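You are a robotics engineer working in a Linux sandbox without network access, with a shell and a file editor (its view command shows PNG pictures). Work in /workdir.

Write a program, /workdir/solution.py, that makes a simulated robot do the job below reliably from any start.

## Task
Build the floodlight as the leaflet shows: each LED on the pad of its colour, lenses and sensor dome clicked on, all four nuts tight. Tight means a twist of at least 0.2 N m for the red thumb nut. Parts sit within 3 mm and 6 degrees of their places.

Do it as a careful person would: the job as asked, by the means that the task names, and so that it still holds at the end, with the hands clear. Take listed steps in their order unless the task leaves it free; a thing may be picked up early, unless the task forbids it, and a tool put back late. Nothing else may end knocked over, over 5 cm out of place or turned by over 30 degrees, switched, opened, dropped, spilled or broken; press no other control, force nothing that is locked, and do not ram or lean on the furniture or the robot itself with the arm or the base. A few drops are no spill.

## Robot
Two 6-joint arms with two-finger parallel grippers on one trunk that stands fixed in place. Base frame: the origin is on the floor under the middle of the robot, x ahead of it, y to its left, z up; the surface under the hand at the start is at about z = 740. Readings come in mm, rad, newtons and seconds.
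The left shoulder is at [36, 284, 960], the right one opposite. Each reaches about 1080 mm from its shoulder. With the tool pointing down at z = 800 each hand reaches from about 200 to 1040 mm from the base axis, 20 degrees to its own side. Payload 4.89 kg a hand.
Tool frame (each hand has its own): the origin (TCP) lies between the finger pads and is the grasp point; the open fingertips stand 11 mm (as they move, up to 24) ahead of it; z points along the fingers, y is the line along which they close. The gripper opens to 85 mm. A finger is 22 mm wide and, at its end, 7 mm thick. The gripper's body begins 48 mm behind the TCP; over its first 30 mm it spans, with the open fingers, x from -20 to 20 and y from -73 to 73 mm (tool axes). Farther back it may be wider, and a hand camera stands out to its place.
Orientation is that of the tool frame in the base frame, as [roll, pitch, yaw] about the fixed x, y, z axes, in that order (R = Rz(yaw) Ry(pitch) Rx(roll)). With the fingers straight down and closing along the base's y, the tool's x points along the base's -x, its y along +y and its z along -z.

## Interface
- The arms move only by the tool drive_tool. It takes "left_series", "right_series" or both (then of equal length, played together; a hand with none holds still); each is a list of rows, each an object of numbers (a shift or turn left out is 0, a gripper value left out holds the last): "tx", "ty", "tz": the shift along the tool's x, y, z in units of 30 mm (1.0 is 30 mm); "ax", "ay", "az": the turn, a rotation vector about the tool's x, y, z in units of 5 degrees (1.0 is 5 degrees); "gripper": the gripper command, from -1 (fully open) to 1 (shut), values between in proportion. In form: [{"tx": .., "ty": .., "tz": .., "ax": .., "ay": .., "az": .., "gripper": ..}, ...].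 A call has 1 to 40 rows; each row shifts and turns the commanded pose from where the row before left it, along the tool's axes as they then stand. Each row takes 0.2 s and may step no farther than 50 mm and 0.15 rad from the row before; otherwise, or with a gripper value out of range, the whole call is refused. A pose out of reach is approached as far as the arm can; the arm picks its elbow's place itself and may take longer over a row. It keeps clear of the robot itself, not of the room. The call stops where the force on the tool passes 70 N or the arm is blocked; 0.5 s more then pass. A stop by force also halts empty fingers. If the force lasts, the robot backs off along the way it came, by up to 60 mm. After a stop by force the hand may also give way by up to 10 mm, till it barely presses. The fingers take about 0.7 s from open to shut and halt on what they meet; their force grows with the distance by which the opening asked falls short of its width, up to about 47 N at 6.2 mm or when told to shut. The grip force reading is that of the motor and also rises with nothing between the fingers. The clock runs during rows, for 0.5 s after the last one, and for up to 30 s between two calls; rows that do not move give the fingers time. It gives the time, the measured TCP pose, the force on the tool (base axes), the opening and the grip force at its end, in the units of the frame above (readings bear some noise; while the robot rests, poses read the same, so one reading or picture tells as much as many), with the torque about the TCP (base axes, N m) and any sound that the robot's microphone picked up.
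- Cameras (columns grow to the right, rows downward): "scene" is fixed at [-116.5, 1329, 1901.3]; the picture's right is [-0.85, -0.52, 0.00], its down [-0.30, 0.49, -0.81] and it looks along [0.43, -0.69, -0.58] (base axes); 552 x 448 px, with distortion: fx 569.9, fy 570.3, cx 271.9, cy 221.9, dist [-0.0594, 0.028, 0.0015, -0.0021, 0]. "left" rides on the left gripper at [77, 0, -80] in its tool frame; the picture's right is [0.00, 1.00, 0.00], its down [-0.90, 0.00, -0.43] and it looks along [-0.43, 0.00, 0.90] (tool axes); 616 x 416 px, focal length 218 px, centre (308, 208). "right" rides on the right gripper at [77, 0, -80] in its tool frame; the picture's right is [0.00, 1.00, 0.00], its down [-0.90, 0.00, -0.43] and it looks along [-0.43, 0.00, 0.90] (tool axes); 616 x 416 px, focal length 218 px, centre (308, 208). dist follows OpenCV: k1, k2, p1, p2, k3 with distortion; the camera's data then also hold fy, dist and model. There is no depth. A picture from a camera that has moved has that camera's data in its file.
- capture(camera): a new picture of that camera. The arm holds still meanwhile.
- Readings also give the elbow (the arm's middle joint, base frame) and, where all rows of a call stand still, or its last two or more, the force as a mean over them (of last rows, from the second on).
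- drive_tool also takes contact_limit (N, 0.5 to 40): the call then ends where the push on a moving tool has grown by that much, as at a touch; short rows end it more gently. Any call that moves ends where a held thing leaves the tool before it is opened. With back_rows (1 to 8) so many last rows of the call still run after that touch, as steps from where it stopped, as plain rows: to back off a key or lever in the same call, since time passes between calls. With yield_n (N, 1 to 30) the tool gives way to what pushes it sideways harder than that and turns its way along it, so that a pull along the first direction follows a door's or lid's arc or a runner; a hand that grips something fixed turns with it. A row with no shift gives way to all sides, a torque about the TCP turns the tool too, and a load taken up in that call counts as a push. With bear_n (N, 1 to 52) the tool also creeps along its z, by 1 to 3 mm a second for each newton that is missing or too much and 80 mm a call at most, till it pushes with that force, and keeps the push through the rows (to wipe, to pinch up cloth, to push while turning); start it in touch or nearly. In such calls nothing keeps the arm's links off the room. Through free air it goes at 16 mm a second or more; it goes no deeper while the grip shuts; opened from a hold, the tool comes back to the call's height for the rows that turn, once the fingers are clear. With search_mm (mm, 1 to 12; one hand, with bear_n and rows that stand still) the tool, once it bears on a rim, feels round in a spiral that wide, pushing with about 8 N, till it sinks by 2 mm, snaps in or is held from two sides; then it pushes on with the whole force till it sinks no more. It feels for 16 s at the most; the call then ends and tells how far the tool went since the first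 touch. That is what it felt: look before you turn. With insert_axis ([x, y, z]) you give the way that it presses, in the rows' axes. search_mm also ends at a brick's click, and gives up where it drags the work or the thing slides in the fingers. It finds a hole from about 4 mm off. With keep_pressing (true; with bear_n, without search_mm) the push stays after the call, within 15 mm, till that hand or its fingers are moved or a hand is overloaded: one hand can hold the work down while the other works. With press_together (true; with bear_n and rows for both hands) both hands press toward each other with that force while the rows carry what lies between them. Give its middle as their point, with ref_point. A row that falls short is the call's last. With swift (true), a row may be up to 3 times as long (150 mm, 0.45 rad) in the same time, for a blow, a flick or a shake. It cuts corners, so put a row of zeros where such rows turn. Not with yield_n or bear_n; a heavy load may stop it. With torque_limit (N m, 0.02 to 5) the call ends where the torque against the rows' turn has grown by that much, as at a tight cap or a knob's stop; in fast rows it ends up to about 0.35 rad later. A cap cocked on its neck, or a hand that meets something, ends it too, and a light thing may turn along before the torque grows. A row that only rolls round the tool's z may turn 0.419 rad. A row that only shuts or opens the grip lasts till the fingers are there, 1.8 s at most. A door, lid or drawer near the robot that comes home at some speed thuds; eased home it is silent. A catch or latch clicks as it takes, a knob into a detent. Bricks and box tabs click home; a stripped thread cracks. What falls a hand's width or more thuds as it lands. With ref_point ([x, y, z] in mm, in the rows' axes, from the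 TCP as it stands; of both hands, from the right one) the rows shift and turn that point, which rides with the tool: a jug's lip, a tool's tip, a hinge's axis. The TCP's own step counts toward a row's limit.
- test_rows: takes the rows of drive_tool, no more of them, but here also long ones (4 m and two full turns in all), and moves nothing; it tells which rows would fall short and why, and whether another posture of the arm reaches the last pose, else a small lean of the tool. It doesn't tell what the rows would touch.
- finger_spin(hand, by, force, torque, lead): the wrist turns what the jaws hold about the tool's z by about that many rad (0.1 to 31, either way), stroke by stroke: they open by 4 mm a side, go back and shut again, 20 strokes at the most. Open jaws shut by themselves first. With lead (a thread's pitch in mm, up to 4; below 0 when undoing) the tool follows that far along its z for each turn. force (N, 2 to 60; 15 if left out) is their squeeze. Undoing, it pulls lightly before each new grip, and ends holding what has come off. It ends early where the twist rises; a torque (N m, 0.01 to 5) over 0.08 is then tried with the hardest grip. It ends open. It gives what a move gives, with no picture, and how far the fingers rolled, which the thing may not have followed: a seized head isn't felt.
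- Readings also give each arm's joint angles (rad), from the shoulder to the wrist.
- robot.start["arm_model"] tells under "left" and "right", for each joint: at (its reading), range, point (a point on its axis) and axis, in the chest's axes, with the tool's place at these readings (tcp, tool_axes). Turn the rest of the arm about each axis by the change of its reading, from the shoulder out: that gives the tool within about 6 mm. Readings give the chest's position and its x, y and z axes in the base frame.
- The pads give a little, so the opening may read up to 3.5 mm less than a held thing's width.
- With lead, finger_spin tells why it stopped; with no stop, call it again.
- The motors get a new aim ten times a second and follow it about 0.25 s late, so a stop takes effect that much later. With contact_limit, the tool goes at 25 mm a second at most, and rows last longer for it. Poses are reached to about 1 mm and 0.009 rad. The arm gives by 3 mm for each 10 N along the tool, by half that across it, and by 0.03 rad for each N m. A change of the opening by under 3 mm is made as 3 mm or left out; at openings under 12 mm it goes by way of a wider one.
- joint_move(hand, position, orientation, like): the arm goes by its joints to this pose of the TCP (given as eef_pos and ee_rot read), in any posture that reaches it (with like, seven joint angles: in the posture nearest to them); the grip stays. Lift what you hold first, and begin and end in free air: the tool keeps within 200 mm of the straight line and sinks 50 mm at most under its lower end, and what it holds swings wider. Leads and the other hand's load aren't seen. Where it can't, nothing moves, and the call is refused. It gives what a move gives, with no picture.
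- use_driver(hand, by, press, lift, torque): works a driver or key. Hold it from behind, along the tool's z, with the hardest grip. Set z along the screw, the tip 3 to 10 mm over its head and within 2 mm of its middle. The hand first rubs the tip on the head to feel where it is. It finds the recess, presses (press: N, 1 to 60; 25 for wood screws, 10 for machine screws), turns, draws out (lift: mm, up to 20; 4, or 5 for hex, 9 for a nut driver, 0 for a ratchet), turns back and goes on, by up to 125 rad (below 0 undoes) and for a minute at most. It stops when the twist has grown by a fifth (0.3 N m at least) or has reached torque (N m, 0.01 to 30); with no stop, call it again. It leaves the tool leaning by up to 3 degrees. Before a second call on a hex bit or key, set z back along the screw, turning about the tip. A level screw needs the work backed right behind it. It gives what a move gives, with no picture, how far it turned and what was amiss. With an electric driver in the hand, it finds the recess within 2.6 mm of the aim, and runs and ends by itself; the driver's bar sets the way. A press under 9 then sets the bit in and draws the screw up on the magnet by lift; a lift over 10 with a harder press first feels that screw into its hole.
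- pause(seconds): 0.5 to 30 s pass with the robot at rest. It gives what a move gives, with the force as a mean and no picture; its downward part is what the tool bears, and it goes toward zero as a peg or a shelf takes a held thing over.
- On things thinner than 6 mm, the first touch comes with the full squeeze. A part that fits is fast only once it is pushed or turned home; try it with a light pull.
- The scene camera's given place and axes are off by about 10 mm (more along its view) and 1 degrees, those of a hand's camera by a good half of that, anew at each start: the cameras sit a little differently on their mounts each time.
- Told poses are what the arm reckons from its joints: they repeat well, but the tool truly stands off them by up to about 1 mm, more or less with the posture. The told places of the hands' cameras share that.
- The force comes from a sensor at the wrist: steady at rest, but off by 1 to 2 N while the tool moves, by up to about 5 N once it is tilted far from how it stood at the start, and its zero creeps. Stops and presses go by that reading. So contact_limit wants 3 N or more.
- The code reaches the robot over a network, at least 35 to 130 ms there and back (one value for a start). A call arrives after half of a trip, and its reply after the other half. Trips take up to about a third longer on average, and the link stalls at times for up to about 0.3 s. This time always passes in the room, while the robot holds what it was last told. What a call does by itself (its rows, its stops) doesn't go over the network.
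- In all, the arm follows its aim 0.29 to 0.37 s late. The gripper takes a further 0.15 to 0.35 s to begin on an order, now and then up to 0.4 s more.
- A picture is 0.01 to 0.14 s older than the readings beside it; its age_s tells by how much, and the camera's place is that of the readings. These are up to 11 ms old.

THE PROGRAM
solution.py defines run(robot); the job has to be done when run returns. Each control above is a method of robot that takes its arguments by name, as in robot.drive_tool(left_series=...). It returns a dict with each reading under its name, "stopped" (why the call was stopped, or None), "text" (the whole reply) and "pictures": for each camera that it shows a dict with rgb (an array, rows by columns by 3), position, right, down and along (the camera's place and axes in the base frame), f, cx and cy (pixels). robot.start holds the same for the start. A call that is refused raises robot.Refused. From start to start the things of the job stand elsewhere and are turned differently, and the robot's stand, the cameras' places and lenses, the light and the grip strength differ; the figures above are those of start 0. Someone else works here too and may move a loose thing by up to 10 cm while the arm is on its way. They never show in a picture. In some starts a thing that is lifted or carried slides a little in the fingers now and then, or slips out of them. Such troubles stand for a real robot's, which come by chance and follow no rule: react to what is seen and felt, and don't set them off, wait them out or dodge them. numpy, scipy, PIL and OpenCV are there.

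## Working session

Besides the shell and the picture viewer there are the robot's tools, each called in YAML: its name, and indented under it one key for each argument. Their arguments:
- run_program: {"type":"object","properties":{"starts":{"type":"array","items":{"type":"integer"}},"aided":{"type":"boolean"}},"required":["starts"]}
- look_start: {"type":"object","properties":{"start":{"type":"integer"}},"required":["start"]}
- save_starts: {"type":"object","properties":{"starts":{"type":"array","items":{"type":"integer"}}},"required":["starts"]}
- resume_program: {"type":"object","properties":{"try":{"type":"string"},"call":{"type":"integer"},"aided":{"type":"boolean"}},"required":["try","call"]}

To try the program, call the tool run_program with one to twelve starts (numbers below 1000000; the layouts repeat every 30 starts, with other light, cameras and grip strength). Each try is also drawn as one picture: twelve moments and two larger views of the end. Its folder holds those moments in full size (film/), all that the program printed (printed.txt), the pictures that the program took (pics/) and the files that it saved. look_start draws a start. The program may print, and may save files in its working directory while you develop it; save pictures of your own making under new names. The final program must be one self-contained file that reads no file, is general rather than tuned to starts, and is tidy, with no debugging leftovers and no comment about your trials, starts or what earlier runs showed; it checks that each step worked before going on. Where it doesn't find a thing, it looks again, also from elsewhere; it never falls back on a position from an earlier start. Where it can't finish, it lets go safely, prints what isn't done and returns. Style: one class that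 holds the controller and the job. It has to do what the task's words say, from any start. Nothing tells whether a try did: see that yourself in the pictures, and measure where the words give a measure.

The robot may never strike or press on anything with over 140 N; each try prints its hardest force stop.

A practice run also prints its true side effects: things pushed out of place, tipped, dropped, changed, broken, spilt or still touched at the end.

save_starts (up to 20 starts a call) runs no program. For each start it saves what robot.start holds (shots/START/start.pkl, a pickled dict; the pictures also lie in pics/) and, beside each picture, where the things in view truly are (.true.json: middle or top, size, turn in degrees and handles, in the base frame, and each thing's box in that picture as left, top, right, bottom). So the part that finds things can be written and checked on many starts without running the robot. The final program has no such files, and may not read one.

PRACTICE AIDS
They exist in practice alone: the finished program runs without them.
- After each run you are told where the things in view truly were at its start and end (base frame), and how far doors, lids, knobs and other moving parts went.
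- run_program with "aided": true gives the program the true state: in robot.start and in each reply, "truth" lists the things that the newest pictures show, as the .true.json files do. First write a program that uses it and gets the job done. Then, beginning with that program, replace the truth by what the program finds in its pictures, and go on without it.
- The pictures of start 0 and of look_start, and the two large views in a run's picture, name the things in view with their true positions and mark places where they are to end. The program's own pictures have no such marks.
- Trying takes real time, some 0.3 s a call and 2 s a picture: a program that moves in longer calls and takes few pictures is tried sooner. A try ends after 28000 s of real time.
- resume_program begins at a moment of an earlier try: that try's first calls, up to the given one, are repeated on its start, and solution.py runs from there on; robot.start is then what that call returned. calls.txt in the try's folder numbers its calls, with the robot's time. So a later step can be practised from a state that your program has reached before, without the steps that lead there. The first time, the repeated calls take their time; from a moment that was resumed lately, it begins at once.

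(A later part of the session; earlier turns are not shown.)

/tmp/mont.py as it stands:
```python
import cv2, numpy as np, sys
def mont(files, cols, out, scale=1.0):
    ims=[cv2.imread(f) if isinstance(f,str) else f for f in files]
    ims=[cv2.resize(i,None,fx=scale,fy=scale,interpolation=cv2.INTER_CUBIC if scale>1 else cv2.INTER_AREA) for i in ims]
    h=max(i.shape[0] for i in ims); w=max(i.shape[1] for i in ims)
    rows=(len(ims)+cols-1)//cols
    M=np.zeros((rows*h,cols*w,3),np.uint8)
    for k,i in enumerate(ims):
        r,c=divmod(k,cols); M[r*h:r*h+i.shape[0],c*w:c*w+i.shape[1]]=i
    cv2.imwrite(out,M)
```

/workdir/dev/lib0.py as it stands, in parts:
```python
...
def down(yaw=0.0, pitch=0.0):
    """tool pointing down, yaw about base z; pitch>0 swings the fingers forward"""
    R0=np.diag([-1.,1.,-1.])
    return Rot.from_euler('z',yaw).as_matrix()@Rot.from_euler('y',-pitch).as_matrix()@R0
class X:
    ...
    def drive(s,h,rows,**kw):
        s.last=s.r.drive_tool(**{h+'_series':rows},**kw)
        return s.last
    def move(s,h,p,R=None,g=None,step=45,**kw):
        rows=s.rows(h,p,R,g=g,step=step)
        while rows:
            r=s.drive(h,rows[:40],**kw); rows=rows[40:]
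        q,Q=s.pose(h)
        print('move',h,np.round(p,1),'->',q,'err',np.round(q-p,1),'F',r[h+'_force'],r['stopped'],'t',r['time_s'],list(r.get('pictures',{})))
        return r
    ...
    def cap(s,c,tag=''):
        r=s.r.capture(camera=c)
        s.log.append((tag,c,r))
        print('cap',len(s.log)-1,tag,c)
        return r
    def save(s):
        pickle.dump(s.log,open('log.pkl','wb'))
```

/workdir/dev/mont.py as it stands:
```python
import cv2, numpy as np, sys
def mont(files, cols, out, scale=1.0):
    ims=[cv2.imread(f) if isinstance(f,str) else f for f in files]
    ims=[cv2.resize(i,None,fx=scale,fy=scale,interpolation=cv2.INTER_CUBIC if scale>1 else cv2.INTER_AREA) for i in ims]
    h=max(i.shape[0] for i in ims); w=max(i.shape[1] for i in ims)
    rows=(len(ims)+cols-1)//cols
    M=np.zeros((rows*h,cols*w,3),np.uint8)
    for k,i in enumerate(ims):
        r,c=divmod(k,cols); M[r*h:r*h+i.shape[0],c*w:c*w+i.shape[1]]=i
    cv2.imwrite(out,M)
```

run_program:
  starts: [0]
  aided: true

```text
start 0: the program ran to its end; ended at 15 s after 16 calls; force stops 0; side effects: none; picture: runs/003_start0/film.png
truly, at the start (base frame, mm): warm flood led middle [532.0, -12.0, 746.0], turned 114.0 degrees; flood reflector middle [831.0, 483.0, 756.0], turned 98.0 degrees; cool flood led middle [637.0, 283.0, 746.0], turned -105.0 degrees; flood reflector middle [743.0, 453.0, 756.0], turned 120.0 degrees; warm flood led middle [422.0, -175.0, 746.0], turned -83.0 degrees; flood reflector middle [525.0, 71.0, 756.0], turned -35.0 degrees; cool flood led middle [550.0, -102.0, 746.0], turned -117.0 degrees; flood reflector middle [506.0, 292.0, 756.0], turned 80.0 degrees; floodlight shell middle [813.0, 237.0, 763.0], turned -68.0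 degrees; floodlight front middle [795.0, -215.0, 748.0], turned -90.0 degrees; flood lens middle [637.0, -250.0, 745.0], turned 28.0 degrees; red thumb nut middle [615.0, 375.0, 747.0], turned 108.0 degrees; flood lens middle [430.0, -109.0, 745.0], turned 87.0 degrees; red thumb nut middle [602.0, 209.0, 747.0], turned -15.0 degrees; flood lens middle [750.0, -371.0, 745.0], turned -92.0 degrees; flood lens middle [500.0, -246.0, 745.0], turned -90.0 degrees
truly, at the end (base frame, mm): warm flood led middle [532.0, -12.0, 746.0], turned 114.0 degrees; flood reflector middle [831.0, 483.0, 756.0], turned 98.0 degrees; cool flood led middle [637.0, 283.0, 746.0], turned -105.0 degrees; flood reflector middle [743.0, 453.0, 756.0], turned 120.0 degrees; warm flood led middle [422.0, -175.0, 746.0], turned -83.0 degrees; flood reflector middle [525.0, 71.0, 756.0], turned -35.0 degrees; cool flood led middle [550.0, -102.0, 746.0], turned -117.0 degrees; flood reflector middle [506.0, 292.0, 756.0], turned 80.0 degrees; floodlight shell middle [813.0, 237.0, 763.0], turned -68.0 degrees; floodlight front middle [795.0, -215.0, 748.0], turned -90.0 degrees; flood lens middle [637.0, -250.0, 745.0], turned 28.0 degrees; red thumb nut middle [615.0, 375.0, 747.0], turned 108.0 degrees; flood lens middle [430.0, -109.0, 745.0], turned 87.0 degrees; red thumb nut middle [602.0, 209.0, 747.0], turned -15.0 degrees; flood lens middle [750.0, -371.0, 745.0], turned -92.0 degrees; flood lens middle [500.0, -246.0, 745.0], turned -90.0 degrees
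z': [740.0, 757.0]}, {'name': 'flood lens', 'centre': [637.0, -250.0, 745.0], 'size': [50.0, 50.0, 11.0], 'yaw': 28.0, 'tilt': 0, 'foot_top_z': [740.0, 751.0]}, {'name': 'red thumb nut', 'centre': [615.0, 375.0, 747.0], 'size': [26.0, 26.0, 14.0], 'yaw': 108.0, 'tilt': 0, 'foot_top_z': [740.0, 754.0]}, {'name': 'flood lens', 'centre': [430.0, -109.0, 745.0], 'size': [50.0, 50.0, 11.0], 'yaw': 87.0, 'tilt': 0, 'foot_top_z': [740.0, 751.0]}, {'name': 'red thumb nut', 'centre': [602.0, 209.0, 747.0], 'size': [26.0, 26.0, 14.0], 'yaw': -15.0, 'tilt': 0, 'foot_top_z': [740.0, 754.0]}, {'name': 'flood lens', 'centre': [750.0, -371.0, 745.0], 'size': [50.0, 50.0, 11.0], 'yaw': -92.0, 'tilt': 0, 'foot_top_z': [740.0, 751.0]}, {'name': 'flood lens', 'centre': [500.0, -246.0, 745.0], 'size': [50.0, 50.0, 11.0], 'yaw': -90.0, 'tilt': 0, 'foot_top_z': [740.0, 751.0]}]
move right [ 800 -150 1010] -> [ 800.  -150.3 1010. ] err [ 0.  -0.3  0. ] F [-0.3, 0.0, 0.0] None t 4.0 []
cap 1 leaf right
move right [ 800  -60 1010] -> [ 800.1  -60.1 1010. ] err [ 0.1 -0.1  0. ] F [-0.2, 0.2, 0.2] None t 5.4 []
cap 2 leaf right
move right [ 800   30 1010] -> [ 800.1   30.1 1009.9] err [ 0.1  0.1 -0.1] F [0.0, -0.2, 0.0] None t 6.9 []
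cap 3 leaf right
time_s: 6.9
left_eef_pos: [450.5, 400.0, 1050.2]
left_ee_rot: [3.141, 0.0, 3.141]
left_force: [0.0, 0.0, 0.1]
left_ft_torque: [0.0, -0.01, 0.0]
left_grip_width: 85.1
left_grip_force: 0.1
left_joint angles: [-0.298, -0.279, 0.0, 2.046, 1.766, 1.571, -0.298]
left_elbow: [-50.2, 379.3, 1368.0]
right_eef_pos: [800.1, 30.1, 1009.9]
right_ee_rot: [3.139, 0.499, 3.136]
right_force: [0.0, -0.2, 0.0]
right_ft_torque: [0.04, -0.01, -0.04]
right_grip_width: 85.1
right_grip_force: 0.0
right_joint angles: [0.45, 0.744, 0.0, 1.072, 2.271, 1.78, 0.405]
right_elbow: [316.1, -289.1, 1273.0]
right joints allow a turn about the tool's z of: [2.618, -3.316]
chest position: [-0.1, 0.2, 959.9]
chest axes: [[1.0, 0.0001, 0.0], [-0.0001, 1.0, 0.0], [0.0, 0.0, 1.0]]
move right [ 680 -200  900] -> [ 680.2 -200.8  900. ] err [ 0.2 -0.8  0. ] F [0.2, -0.2, 0.3] None t 9.2 []
cap 4 a right
move right [700   0 950] -> [6.998e+02 9.000e-01 9.497e+02] err [-0.2  0.9 -0.3] F [-0.2, -0.1, 0.1] None t 11.0 []
cap 5 base right
move right [ 520 -130  830] -> [ 520.1 -130.4  831.3] err [ 0.1 -0.4  1.3] F [0.1, -0.3, 0.3] None t 13.0 []
cap 6 parts right
move right [520  40 830] -> [519.7  39.6 829.3] err [-0.3 -0.4 -0.7] F [0.2, -0.5, -0.2] None t 14.7 []
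cap 7 parts right
```

```bash
cd /workdir; ls -R runs/003_start0; cat runs/003_start0/calls.txt; cd dev; python3 -c "
from mont import *
import glob
fs=sorted(glob.glob('../runs/003_start0/pics/*right.png'))
print(fs)
ims=[cv2.rotate(cv2.imread(f),cv2.ROTATE_180) for f in fs]
mont(ims[-7:-4],1,'m.png',2)
mont(ims[-4:],2,'m2.png',1.6)
"
```

```text
runs/003_start0:
calls.txt
film
film.png
log.pkl
pics
printed.txt
solution.py

runs/003_start0/film:
00_0s.png
01_0s.png
02_2s.png
03_2s.png
04_2s.png
05_7s.png
06_7s.png
07_13s.png
08_13s.png
09_13s.png
10_15s.png
11_15s.png

runs/003_start0/pics:
000_left.json
000_left.png
000_right.json
000_right.png
000_scene.json
000_scene.png
002_scene.json
002_scene.png
004_right.json
004_right.png
006_right.json
006_right.png
009_right.json
009_right.png
011_right.json
011_right.png
013_right.json
013_right.png
016_right.json
016_right.png
018_right.json
018_right.png
1 1.8 s drive_tool
2 1.8 s capture
3 4.0 s drive_tool
4 4.1 s capture
5 5.4 s drive_tool
6 5.5 s capture
7 6.9 s drive_tool
8 7.0 s capture
9 9.2 s drive_tool
10 9.2 s capture
11 11.0 s drive_tool
12 11.1 s capture
13 13.0 s drive_tool
14 13.1 s capture
15 14.7 s drive_tool
16 14.7 s capture
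['../runs/003_start0/pics/000_right.png', '../runs/003_start0/pics/004_right.png', '../runs/003_start0/pics/006_right.png', '../runs/003_start0/pics/009_right.png', '../runs/003_start0/pics/011_right.png', '../runs/003_start0/pics/013_right.png', '../runs/003_start0/pics/016_right.png', '../runs/003_start0/pics/018_right.png']
```

View /workdir/dev/m.png

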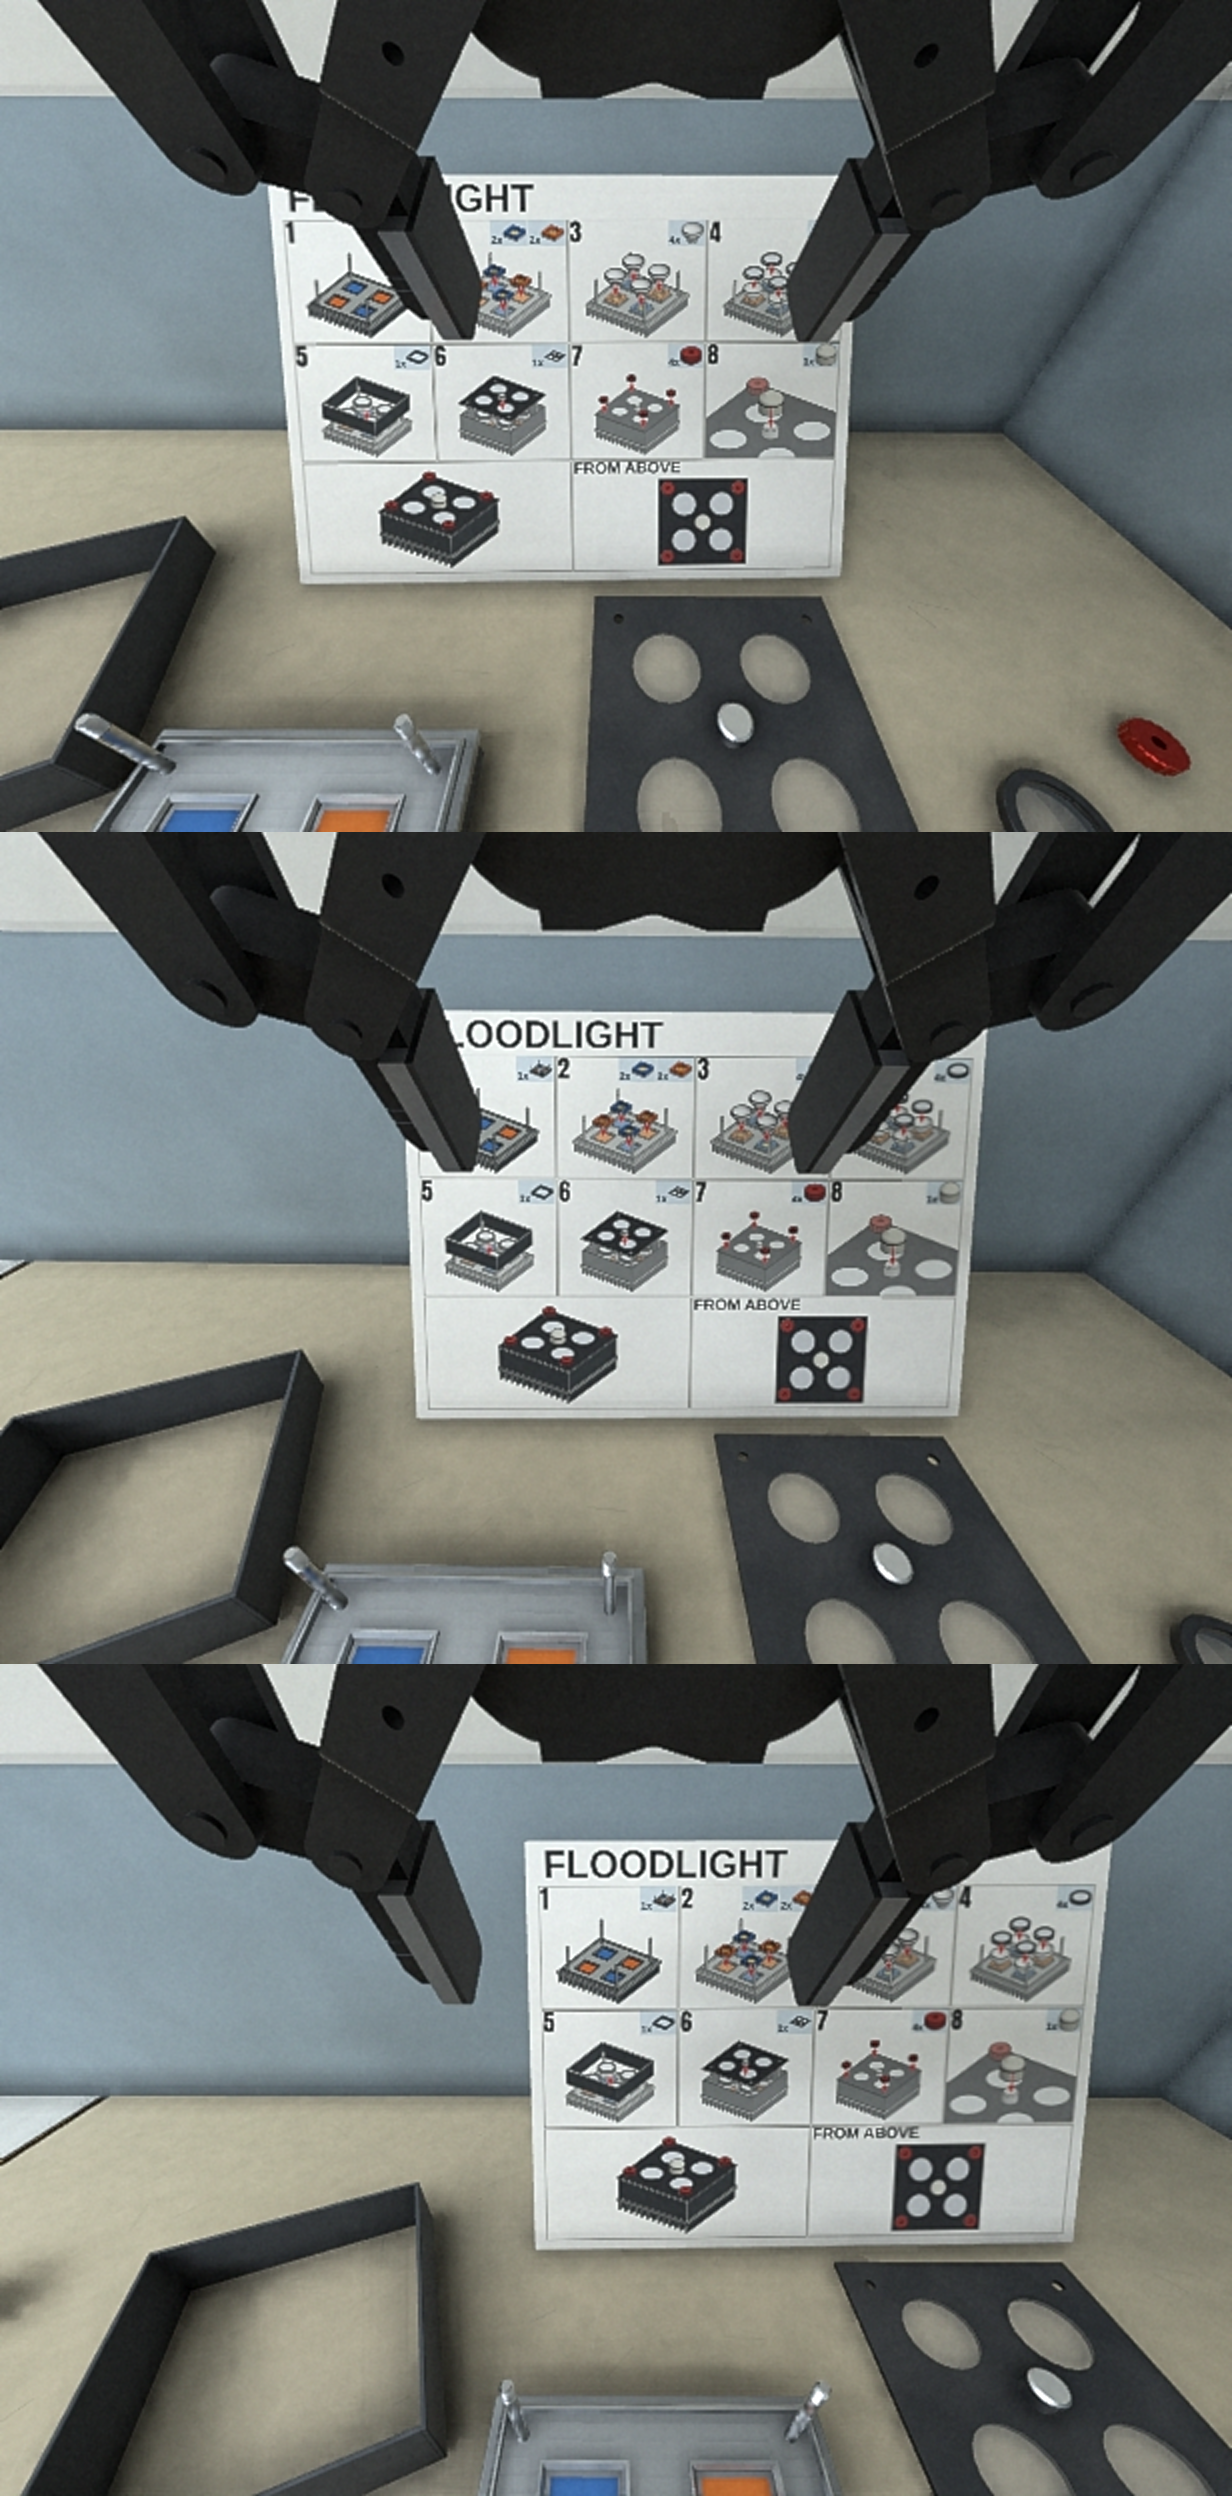

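View /workdir/dev/m2.png

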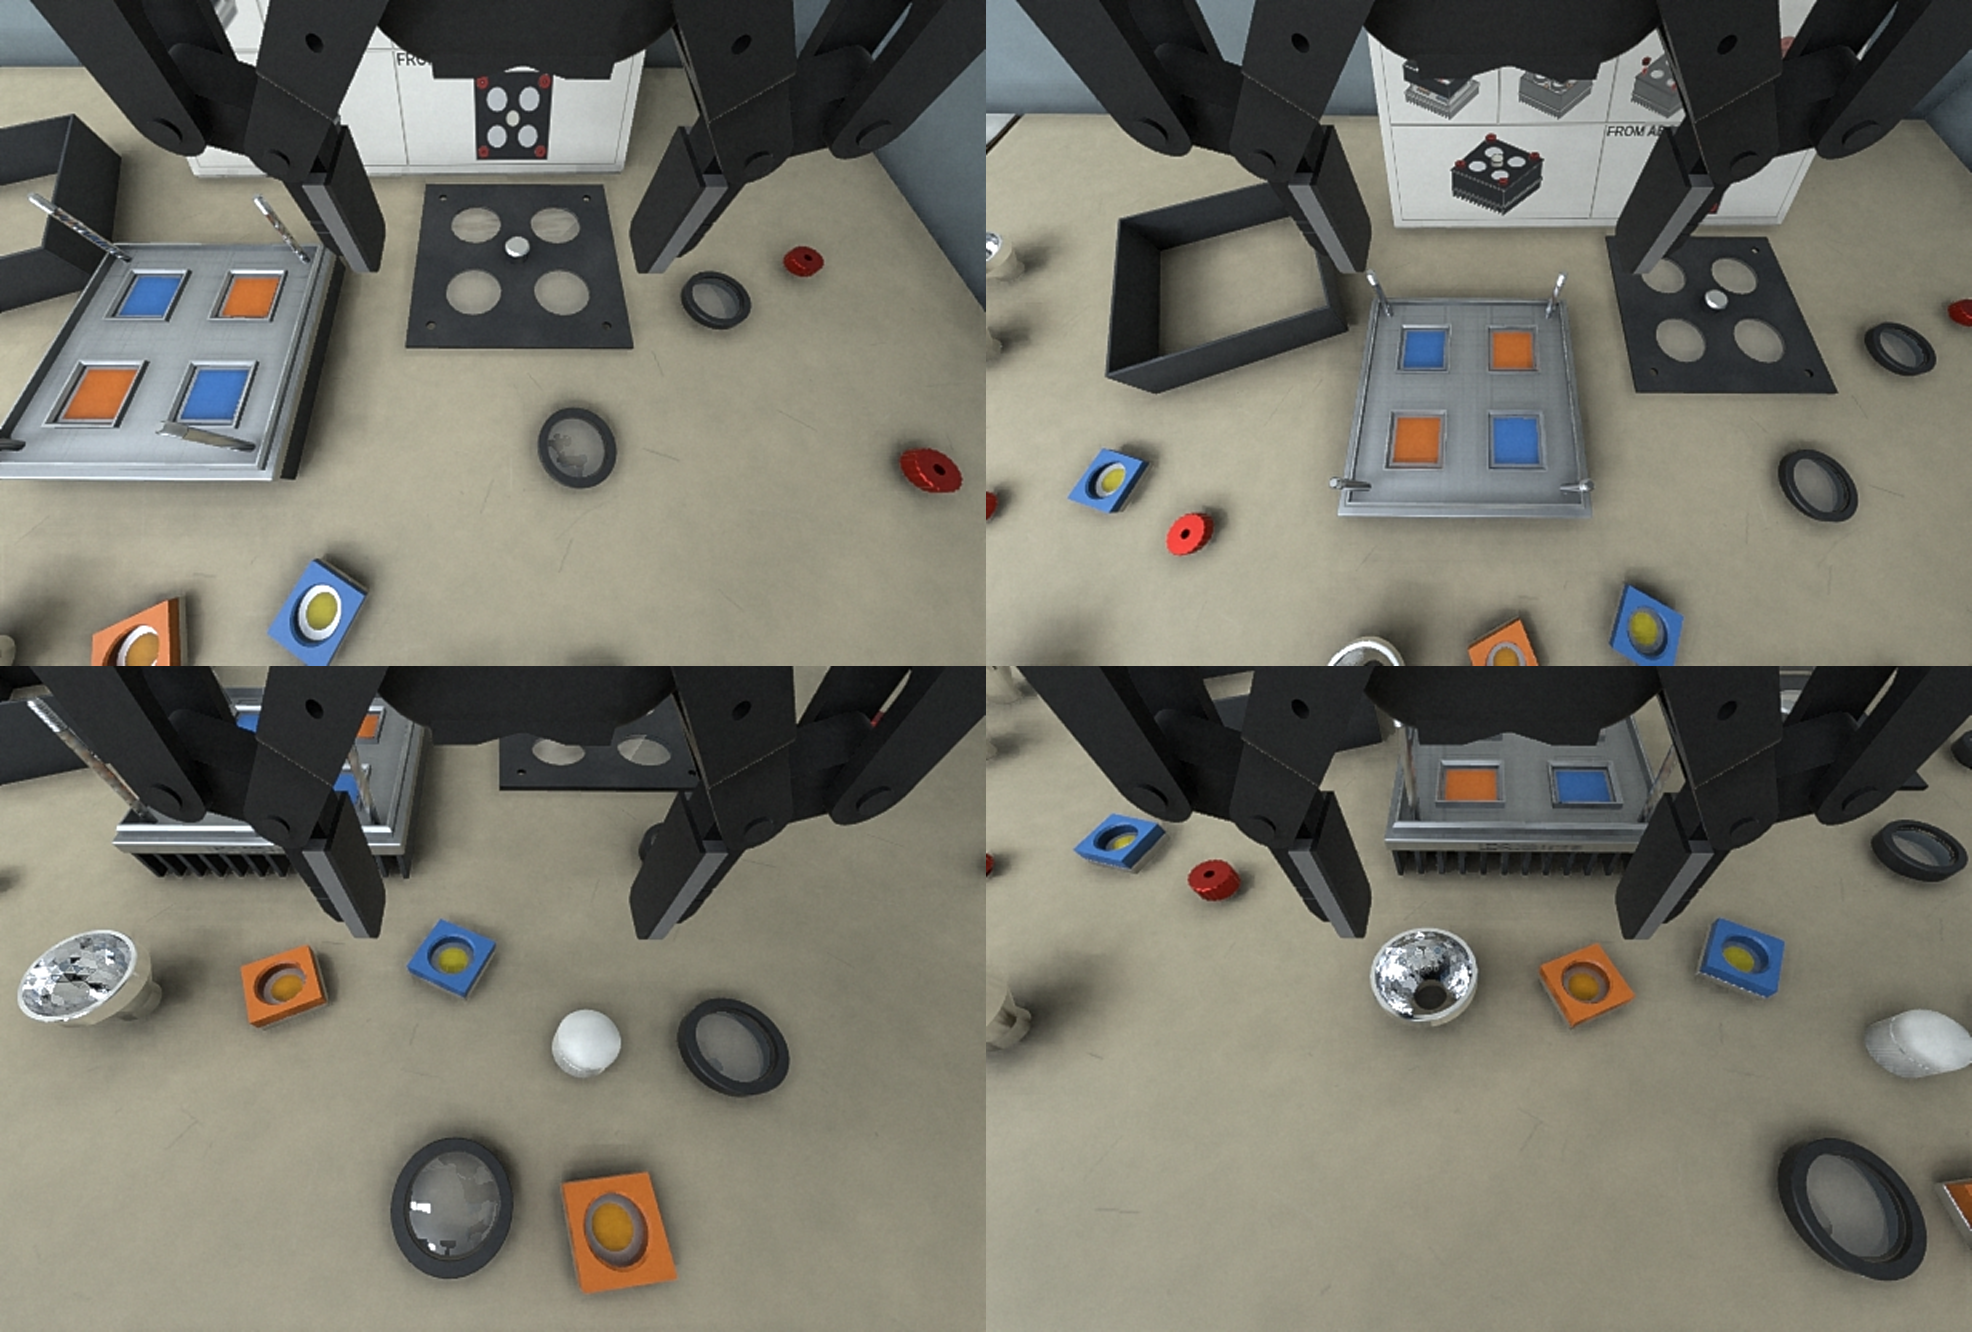

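```bash
cd /workdir/dev; python3 - <<'E'
import json,collections,pickle,numpy as np
from scipy.spatial.transform import Rotation as Rot
D=collections.defaultdict(list)
for s in range(30):
    t=json.load(open(f'/workdir/shots/{s}/pics/000_scene.true.json'))['things']
    st=pickle.load(open(f'/workdir/shots/{s}/start.pkl','rb'))
    sh=[x for x in t if 'shell' in x['name']][0]; fr=[x for x in t if 'front' in x['name']][0]
    out=[]
    for h in ('left','right'):
        R=Rot.from_euler('xyz',st[h+'_ee_rot']).as_matrix(); p=np.array(st[h+'_eef_pos']); c=st['pictures'][h]
        out.append((np.round(R.T@(c['position']-p),1).tolist(),np.round(R.T@c['along'],3).tolist(),c['f'],c['rgb'].shape[:2]))
    print(s,t[0]['foot_top_z'][0],sh['centre'][:2],sh['yaw'],fr['centre'][:2],fr['yaw'],st['left_eef_pos'],st['right_eef_pos'],out[0],out[1][0],out[1][2])
    for x in t: D[x['name']].append(x['centre']+x['size'])
for k,v in D.items():
    v=np.array(v); print(k,v.min(0),v.max(0))
E
```

```text
0 740.0 [813.0, 237.0] -68.0 [795.0, -215.0] -90.0 [522.2, 203.7, 1017.2] [538.9, -256.8, 1031.6] ([75.6, 1.7, -79.9], [-0.431, -0.0, 0.902], 217.5, (416, 616)) [76.4, -0.6, -80.9] 217.5
1 740.0 [845.0, 245.0] -90.0 [829.0, -230.0] -99.0 [587.0, 190.1, 1046.5] [579.1, -231.8, 1056.3] ([75.3, 1.6, -79.8], [-0.432, -0.001, 0.902], 217.5, (416, 616)) [76.5, -0.5, -80.4] 217.5
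2 740.0 [784.0, 243.0] -89.0 [795.0, -215.0] -90.0 [656.6, 174.7, 1020.7] [663.8, -309.3, 1054.6] ([75.5, 1.3, -79.7], [-0.43, 0.001, 0.903], 217.5, (416, 616)) [76.8, -0.5, -80.7] 217.5
3 740.0 [907.0, 238.0] -96.0 [932.0, -208.0] -90.0 [582.7, 212.0, 1046.6] [638.8, -313.3, 996.4] ([75.8, 1.6, -79.8], [-0.428, 0.001, 0.904], 217.5, (416, 616)) [76.7, -1.0, -80.7] 217.5
4 740.0 [720.0, 286.0] -92.0 [764.0, -188.0] -82.0 [522.6, 201.9, 1033.6] [551.1, -339.7, 1032.4] ([75.7, 1.6, -79.8], [-0.429, -0.001, 0.903], 217.5, (416, 616)) [76.7, -0.7, -80.8] 217.5
5 740.0 [945.0, 195.0] -90.0 [902.0, -242.0] -75.0 [610.3, 182.8, 1077.4] [556.1, -359.0, 1031.9] ([75.8, 1.6, -79.8], [-0.43, -0.0, 0.903], 217.5, (416, 616)) [76.6, -0.4, -80.8] 217.5
6 740.0 [877.0, 175.0] -90.0 [821.0, -307.0] -95.0 [559.9, 21.3, 1020.5] [548.1, -497.6, 995.8] ([75.5, 1.4, -79.7], [-0.43, 0.0, 0.903], 217.5, (416, 616)) [76.5, -0.5, -80.6] 217.5
7 740.0 [786.0, 183.0] -89.0 [765.0, -249.0] -92.0 [619.2, 187.2, 1072.9] [635.8, -442.8, 1035.7] ([76.1, 1.6, -79.1], [-0.431, 0.001, 0.902], 217.5, (416, 616)) [78.8, -0.4, -79.8] 217.5
8 740.0 [738.0, 115.0] 96.0 [800.0, -283.0] -93.0 [560.8, 19.4, 1089.0] [481.9, -442.8, 1006.4] ([76.0, 1.7, -79.8], [-0.429, -0.002, 0.903], 217.5, (416, 616)) [76.6, -0.8, -80.4] 217.5
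9 740.0 [745.0, 245.0] -90.0 [745.0, -215.0] -90.0 [593.0, 199.4, 1090.5] [665.0, -333.7, 1057.0] ([75.7, 1.2, -80.0], [-0.43, 0.001, 0.903], 217.5, (416, 616)) [76.5, -0.7, -80.6] 217.5
10 740.0 [745.0, 245.0] -90.0 [745.0, -215.0] -90.0 [603.5, 188.1, 991.8] [582.8, -303.0, 1019.2] ([75.7, 1.4, -79.9], [-0.43, -0.0, 0.903], 217.5, (416, 616)) [76.8, -0.6, -80.6] 217.5
11 740.0 [824.0, 262.0] -81.0 [837.0, -241.0] -95.0 [620.5, 194.7, 1076.4] [605.3, -295.7, 994.9] ([75.8, 1.3, -79.7], [-0.431, -0.0, 0.902], 217.5, (416, 616)) [76.7, -1.0, -80.6] 217.5
12 740.0 [737.0, 230.0] -89.0 [739.0, -245.0] -88.0 [581.0, 230.8, 1083.7] [589.4, -202.1, 1007.0] ([76.1, 1.4, -79.9], [-0.431, -0.001, 0.902], 217.5, (416, 616)) [76.8, -0.7, -80.8] 217.5
13 740.0 [745.0, 245.0] -90.0 [739.0, -257.0] -91.0 [527.4, 189.9, 1086.9] [624.6, -324.4, 1012.4] ([76.0, 1.4, -79.9], [-0.431, -0.0, 0.902], 217.5, (416, 616)) [76.4, -0.8, -80.6] 217.5
14 740.0 [838.0, 273.0] -89.0 [837.0, -234.0] -94.0 [524.2, 200.9, 1090.3] [526.1, -194.4, 1032.2] ([75.9, 1.5, -79.8], [-0.43, -0.0, 0.903], 217.5, (416, 616)) [76.8, -0.6, -80.4] 217.5
15 740.0 [741.0, 223.0] -90.0 [661.0, -198.0] 16.0 [629.1, 295.3, 1040.5] [626.0, -305.9, 1037.5] ([76.0, 1.2, -79.9], [-0.429, 0.0, 0.903], 217.5, (416, 616)) [76.8, -0.6, -80.7] 217.5
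16 740.0 [787.0, 165.0] -87.0 [770.0, -255.0] -93.0 [592.1, 100.6, 1038.2] [634.9, -349.7, 1032.6] ([75.6, 1.6, -79.4], [-0.429, -0.001, 0.903], 217.5, (416, 616)) [76.6, -0.7, -80.6] 217.5
17 740.0 [902.0, 317.0] -21.0 [889.0, -286.0] -87.0 [550.8, 103.9, 1086.9] [550.7, -317.9, 1091.5] ([75.8, 1.5, -79.9], [-0.429, -0.002, 0.903], 217.5, (416, 616)) [76.6, -0.6, -80.5] 217.5
18 740.0 [895.0, 195.0] -90.0 [883.0, -251.0] -89.0 [550.6, 106.1, 1022.6] [560.1, -346.1, 1006.1] ([75.8, 1.5, -79.8], [-0.43, -0.001, 0.903], 217.5, (416, 616)) [76.8, -0.6, -80.9] 217.5
19 740.0 [745.0, 245.0] -90.0 [730.0, -197.0] -100.0 [553.4, 88.7, 1084.6] [552.1, -286.0, 1019.5] ([75.8, 1.4, -79.6], [-0.432, -0.003, 0.902], 217.5, (416, 616)) [76.7, -0.6, -80.7] 217.5
20 740.0 [807.0, 245.0] -77.0 [845.0, -265.0] -90.0 [546.7, 123.7, 1032.8] [602.8, -457.3, 1061.7] ([75.7, 1.3, -79.8], [-0.43, -0.001, 0.903], 217.5, (416, 616)) [76.6, -0.5, -80.8] 217.5
21 740.0 [824.0, 285.0] -91.0 [845.0, -215.0] -90.0 [650.5, 144.8, 1046.5] [663.2, -390.8, 1051.0] ([75.8, 1.3, -79.7], [-0.431, -0.0, 0.902], 217.5, (416, 616)) [76.7, -0.5, -80.7] 217.5
22 740.0 [860.0, 289.0] -1.0 [895.0, -215.0] -90.0 [541.3, 145.5, 1029.8] [651.5, -360.8, 1068.0] ([75.9, 1.5, -79.7], [-0.43, -0.001, 0.903], 217.5, (416, 616)) [77.0, -0.6, -80.2] 217.5
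23 740.0 [945.0, 195.0] -90.0 [922.0, -257.0] -82.0 [648.8, 180.9, 1065.6] [637.0, -367.6, 1072.7] ([75.8, 1.7, -79.8], [-0.43, 0.0, 0.903], 217.5, (416, 616)) [76.8, -0.5, -80.7] 217.5
24 740.0 [918.0, 213.0] -90.0 [945.0, -215.0] -90.0 [526.0, 193.8, 1050.5] [563.8, -332.5, 1009.8] ([75.9, 1.5, -79.5], [-0.432, 0.001, 0.902], 217.5, (416, 616)) [76.6, -0.4, -80.7] 217.5
25 740.0 [880.0, 178.0] -89.0 [844.0, -262.0] -134.0 [638.9, 142.2, 1040.4] [589.4, -376.9, 1062.5] ([75.9, 1.5, -79.8], [-0.431, -0.002, 0.902], 217.5, (416, 616)) [76.7, -0.6, -80.8] 217.5
26 740.0 [918.0, 242.0] -105.0 [945.0, -215.0] -90.0 [516.1, 217.6, 1022.4] [511.8, -228.6, 1096.7] ([75.6, 1.4, -79.7], [-0.428, -0.0, 0.904], 217.5, (416, 616)) [76.7, -0.8, -80.6] 217.5
27 740.0 [745.0, 195.0] -90.0 [745.0, -265.0] -90.0 [695.1, 280.3, 1031.7] [565.4, -179.9, 994.5] ([75.7, 1.6, -79.7], [-0.43, -0.001, 0.903], 217.5, (416, 616)) [76.5, -0.5, -80.5] 217.5
28 740.0 [895.0, 245.0] -90.0 [862.0, -195.0] -162.0 [626.4, 234.3, 1022.9] [660.9, -333.5, 1073.7] ([75.7, 1.5, -79.6], [-0.43, -0.001, 0.903], 217.5, (416, 616)) [76.7, -0.7, -80.7] 217.5
29 740.0 [880.0, 224.0] -101.0 [895.0, -215.0] -90.0 [603.5, 124.7, 1083.3] [545.9, -303.0, 1087.2] ([74.9, 1.3, -77.5], [-0.432, 0.001, 0.902], 217.5, (416, 616)) [76.6, -0.7, -80.6] 217.5
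warm flood led [ 327. -392.  746.   36.   36.   12.] [937. 259. 746.  36.  36.  12.]
flood reflector [338. -85. 756.  50.  50.  32.] [1050.  509.  756.   50.   50.   32.]
cool flood led [ 382. -400.  746.   36.   36.   12.] [985. 483. 746.  36.  36.  12.]
floodlight shell [720. 115. 763. 168. 168.  46.] [945. 317. 763. 168. 168.  46.]
floodlight front [ 661. -307.  748.  172.  172.   17.] [ 945. -188.  748.  172.  172.   17.]
flood lens [ 364. -572.  745.   50.   50.   11.] [1017.  102.  745.   50.   50.   11.]
red thumb nut [ 373. -514.  747.   26.   26.   14.] [1027.  459.  747.   26.   26.   14.]
```

```bash
cd /workdir; cat dev/lib0.py > solution.py; cat >> solution.py <<'E'
def run(robot):
    x=X(robot)
    B=np.array([735,0.])
    park={'left':[450,420,1050],'right':[450,-420,1050]}
    x.move('left',park['left'],down())
    for h in ('right','left'):
        for z,yaws in ((900,(0,45,90,130)),(960,(130,45,-45,-130)),(885,(-130,-90,-45,0))):
            for yw in yaws:
                x.move(h,[B[0],B[1],z],down(np.radians(yw))) 
                x.drive(h,[{}]*2)
                x.cap(h,'cal')
        for dx,dy in ((60,60),(60,-60),(-40,-70),(-40,70)):
            x.move(h,[B[0]+dx,B[1]+dy,900],down(0)); x.drive(h,[{}]*2); x.cap(h,'cal')
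        for pit,dx in ((-0.45,20),(0.4,-60),(0.8,-130)):
            x.move(h,[B[0]+dx,B[1],900],down(0,pit)); x.drive(h,[{}]*2); x.cap(h,'cal')
        if h=='right':
            x.move(h,[B[0]-130,B[1],870],down(0,0.9)); x.drive(h,[{}]*2); x.cap(h,'side')
        x.move(h,[B[0]-130,B[1],950],down(0))
        x.move(h,park[h],down())
    x.save()
E
```

```text
(no output)
```

run_program:
  starts: [0]

```text
start 0: the program ran to its end; ended at 136 s after 122 calls; force stops 0; side effects: none; picture: runs/004_start0/film.png
truly, at the start (base frame, mm): warm flood led middle [532.0, -12.0, 746.0], turned 114.0 degrees; flood reflector middle [831.0, 483.0, 756.0], turned 98.0 degrees; cool flood led middle [637.0, 283.0, 746.0], turned -105.0 degrees; flood reflector middle [743.0, 453.0, 756.0], turned 120.0 degrees; warm flood led middle [422.0, -175.0, 746.0], turned -83.0 degrees; flood reflector middle [525.0, 71.0, 756.0], turned -35.0 degrees; cool flood led middle [550.0, -102.0, 746.0], turned -117.0 degrees; flood reflector middle [506.0, 292.0, 756.0], turned 80.0 degrees; floodlight shell middle [813.0, 237.0, 763.0], turned -68.0 degrees; floodlight front middle [795.0, -215.0, 748.0], turned -90.0 degrees; flood lens middle [637.0, -250.0, 745.0], turned 28.0 degrees; red thumb nut middle [615.0, 375.0, 747.0], turned 108.0 degrees; flood lens middle [430.0, -109.0, 745.0], turned 87.0 degrees; red thumb nut middle [602.0, 209.0, 747.0], turned -15.0 degrees; flood lens middle [750.0, -371.0, 745.0], turned -92.0 degrees; flood lens middle [500.0, -246.0, 745.0], turned -90.0 degrees
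truly, at the end (base frame, mm): warm flood led middle [532.0, -12.0, 746.0], turned 114.0 degrees; flood reflector middle [831.0, 483.0, 756.0], turned 98.0 degrees; cool flood led middle [637.0, 283.0, 746.0], turned -105.0 degrees; flood reflector middle [743.0, 453.0, 756.0], turned 120.0 degrees; warm flood led middle [422.0, -175.0, 746.0], turned -83.0 degrees; flood reflector middle [525.0, 71.0, 756.0], turned -35.0 degrees; cool flood led middle [550.0, -102.0, 746.0], turned -117.0 degrees; flood reflector middle [506.0, 292.0, 756.0], turned 80.0 degrees; floodlight shell middle [813.0, 237.0, 763.0], turned -68.0 degrees; floodlight front middle [795.0, -215.0, 748.0], turned -90.0 degrees; flood lens middle [637.0, -250.0, 745.0], turned 28.0 degrees; red thumb nut middle [615.0, 375.0, 747.0], turned 108.0 degrees; flood lens middle [430.0, -109.0, 745.0], turned 87.0 degrees; red thumb nut middle [602.0, 209.0, 747.0], turned -15.0 degrees; flood lens middle [750.0, -371.0, 745.0], turned -92.0 degrees; red thumb nut middle [786.0, -453.0, 747.0], turned 96.0 degrees
e+02] err [-0.2 -0.6  0.6] F [0.1, 0.1, 0.1] None t 77.4 []
cap 21 cal left
move left [735.   0. 900.] -> [ 7.354e+02 -3.000e-01  8.996e+02] err [ 0.4 -0.3 -0.4] F [-0.1, 0.2, 0.0] None t 80.6 []
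cap 22 cal left
move left [735.   0. 900.] -> [7.349e+02 5.000e-01 9.004e+02] err [-0.1  0.5  0.4] F [0.2, 0.0, 0.2] None t 83.6 []
cap 23 cal left
move left [735.   0. 960.] -> [7.345e+02 4.000e-01 9.600e+02] err [-0.5  0.4  0. ] F [0.0, 0.0, -0.2] None t 86.1 []
cap 24 cal left
move left [735.   0. 960.] -> [7.343e+02 1.000e-01 9.601e+02] err [-0.7  0.1  0.1] F [0.0, -0.1, -0.1] None t 90.3 []
cap 25 cal left
move left [735.   0. 960.] -> [7.348e+02 3.000e-01 9.603e+02] err [-0.2  0.3  0.3] F [0.0, 0.0, 0.0] None t 94.7 []
cap 26 cal left
move left [735.   0. 960.] -> [7.349e+02 2.000e-01 9.599e+02] err [-0.1  0.2 -0.1] F [-0.2, 0.2, 0.0] None t 98.9 []
cap 27 cal left
move left [735.   0. 885.] -> [735.1  -0.  885. ] err [ 0.1 -0.   0. ] F [0.0, 0.2, 0.9] None t 101.3 []
cap 28 cal left
move left [735.   0. 885.] -> [735.   -0.  885.2] err [ 0.  -0.   0.2] F [0.3, 0.0, 0.3] None t 104.3 []
cap 29 cal left
move left [735.   0. 885.] -> [ 7.352e+02 -1.000e-01  8.847e+02] err [ 0.2 -0.1 -0.3] F [-0.1, -0.2, 0.0] None t 107.5 []
cap 30 cal left
move left [735.   0. 885.] -> [ 7.350e+02 -2.000e-01  8.846e+02] err [ 0.  -0.2 -0.4] F [-0.2, -0.3, 0.0] None t 110.6 []
cap 31 cal left
move left [795.  60. 900.] -> [794.7  60.4 900.1] err [-0.3  0.4  0.1] F [0.1, -0.2, -0.1] None t 113.0 []
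cap 32 cal left
move left [795. -60. 900.] -> [794.7 -60.2 899.1] err [-0.3 -0.2 -0.9] F [-0.5, 0.1, 0.3] None t 115.6 []
cap 33 cal left
move left [695. -70. 900.] -> [695.2 -69.8 900.5] err [0.2 0.2 0.5] F [0.0, -0.1, 0.4] None t 118.2 []
cap 34 cal left
move left [695.  70. 900.] -> [694.9  70.3 899.7] err [-0.1  0.3 -0.3] F [0.0, 0.0, -0.3] None t 121.0 []
cap 35 cal left
move left [755.   0. 900.] -> [752.5   3.9 899.7] err [-2.5  3.9 -0.3] F [0.3, 0.5, 0.0] None t 123.8 []
cap 36 cal left
move left [675.   0. 900.] -> [ 6.749e+02 -1.000e-01  9.005e+02] err [-0.1 -0.1  0.5] F [0.0, 0.0, -0.6] None t 127.2 []
cap 37 cal left
move left [605.   0. 900.] -> [6.053e+02 2.000e-01 8.997e+02] err [ 0.3  0.2 -0.3] F [0.4, -0.2, -1.3] None t 129.8 []
cap 38 cal left
move left [605.   0. 950.] -> [6.045e+02 1.000e-01 9.506e+02] err [-0.5  0.1  0.6] F [0.1, 0.3, 0.5] None t 133.0 []
move left [ 450  420 1050] -> [ 451.8  420.1 1048.9] err [ 1.8  0.1 -1.1] F [-0.2, -0.5, 0.0] None t 136.2 []
```

```bash
cd /workdir/dev; python3 - <<'E'
import pickle,numpy as np,cv2
from scipy.spatial.transform import Rotation as Rot
from mont import *
np.set_printoptions(suppress=True,linewidth=200)
L=pickle.load(open('../runs/004_start0/log.pkl','rb'))
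for i,(tag,h,r) in enumerate(L):
    R=Rot.from_euler('xyz',r[h+'_ee_rot']).as_matrix(); p=np.array(r[h+'_eef_pos']); c=r['pictures'][h]
    C=np.array([c['right'],c['down'],c['along']]).T
    print(i,h,p,r[h+'_ee_rot'],np.round(R.T@(c['position']-p),2),np.round(Rot.from_matrix(R.T@C).as_euler('xyz',degrees=True),2),c['age_s'])
print(L[0][2]['pictures']['right']['position'],L[0][2]['pictures']['right']['right'])
mont([L[i][2]['pictures'][L[i][1]]['rgb'][:,:,::-1] for i in (0,1,9,16,18,19)],3,'m.png')
E
```

```text
Traceback (most recent call last):
  File "<stdin>", line 7, in <module>
KeyError: 'right_ee_rot'
```

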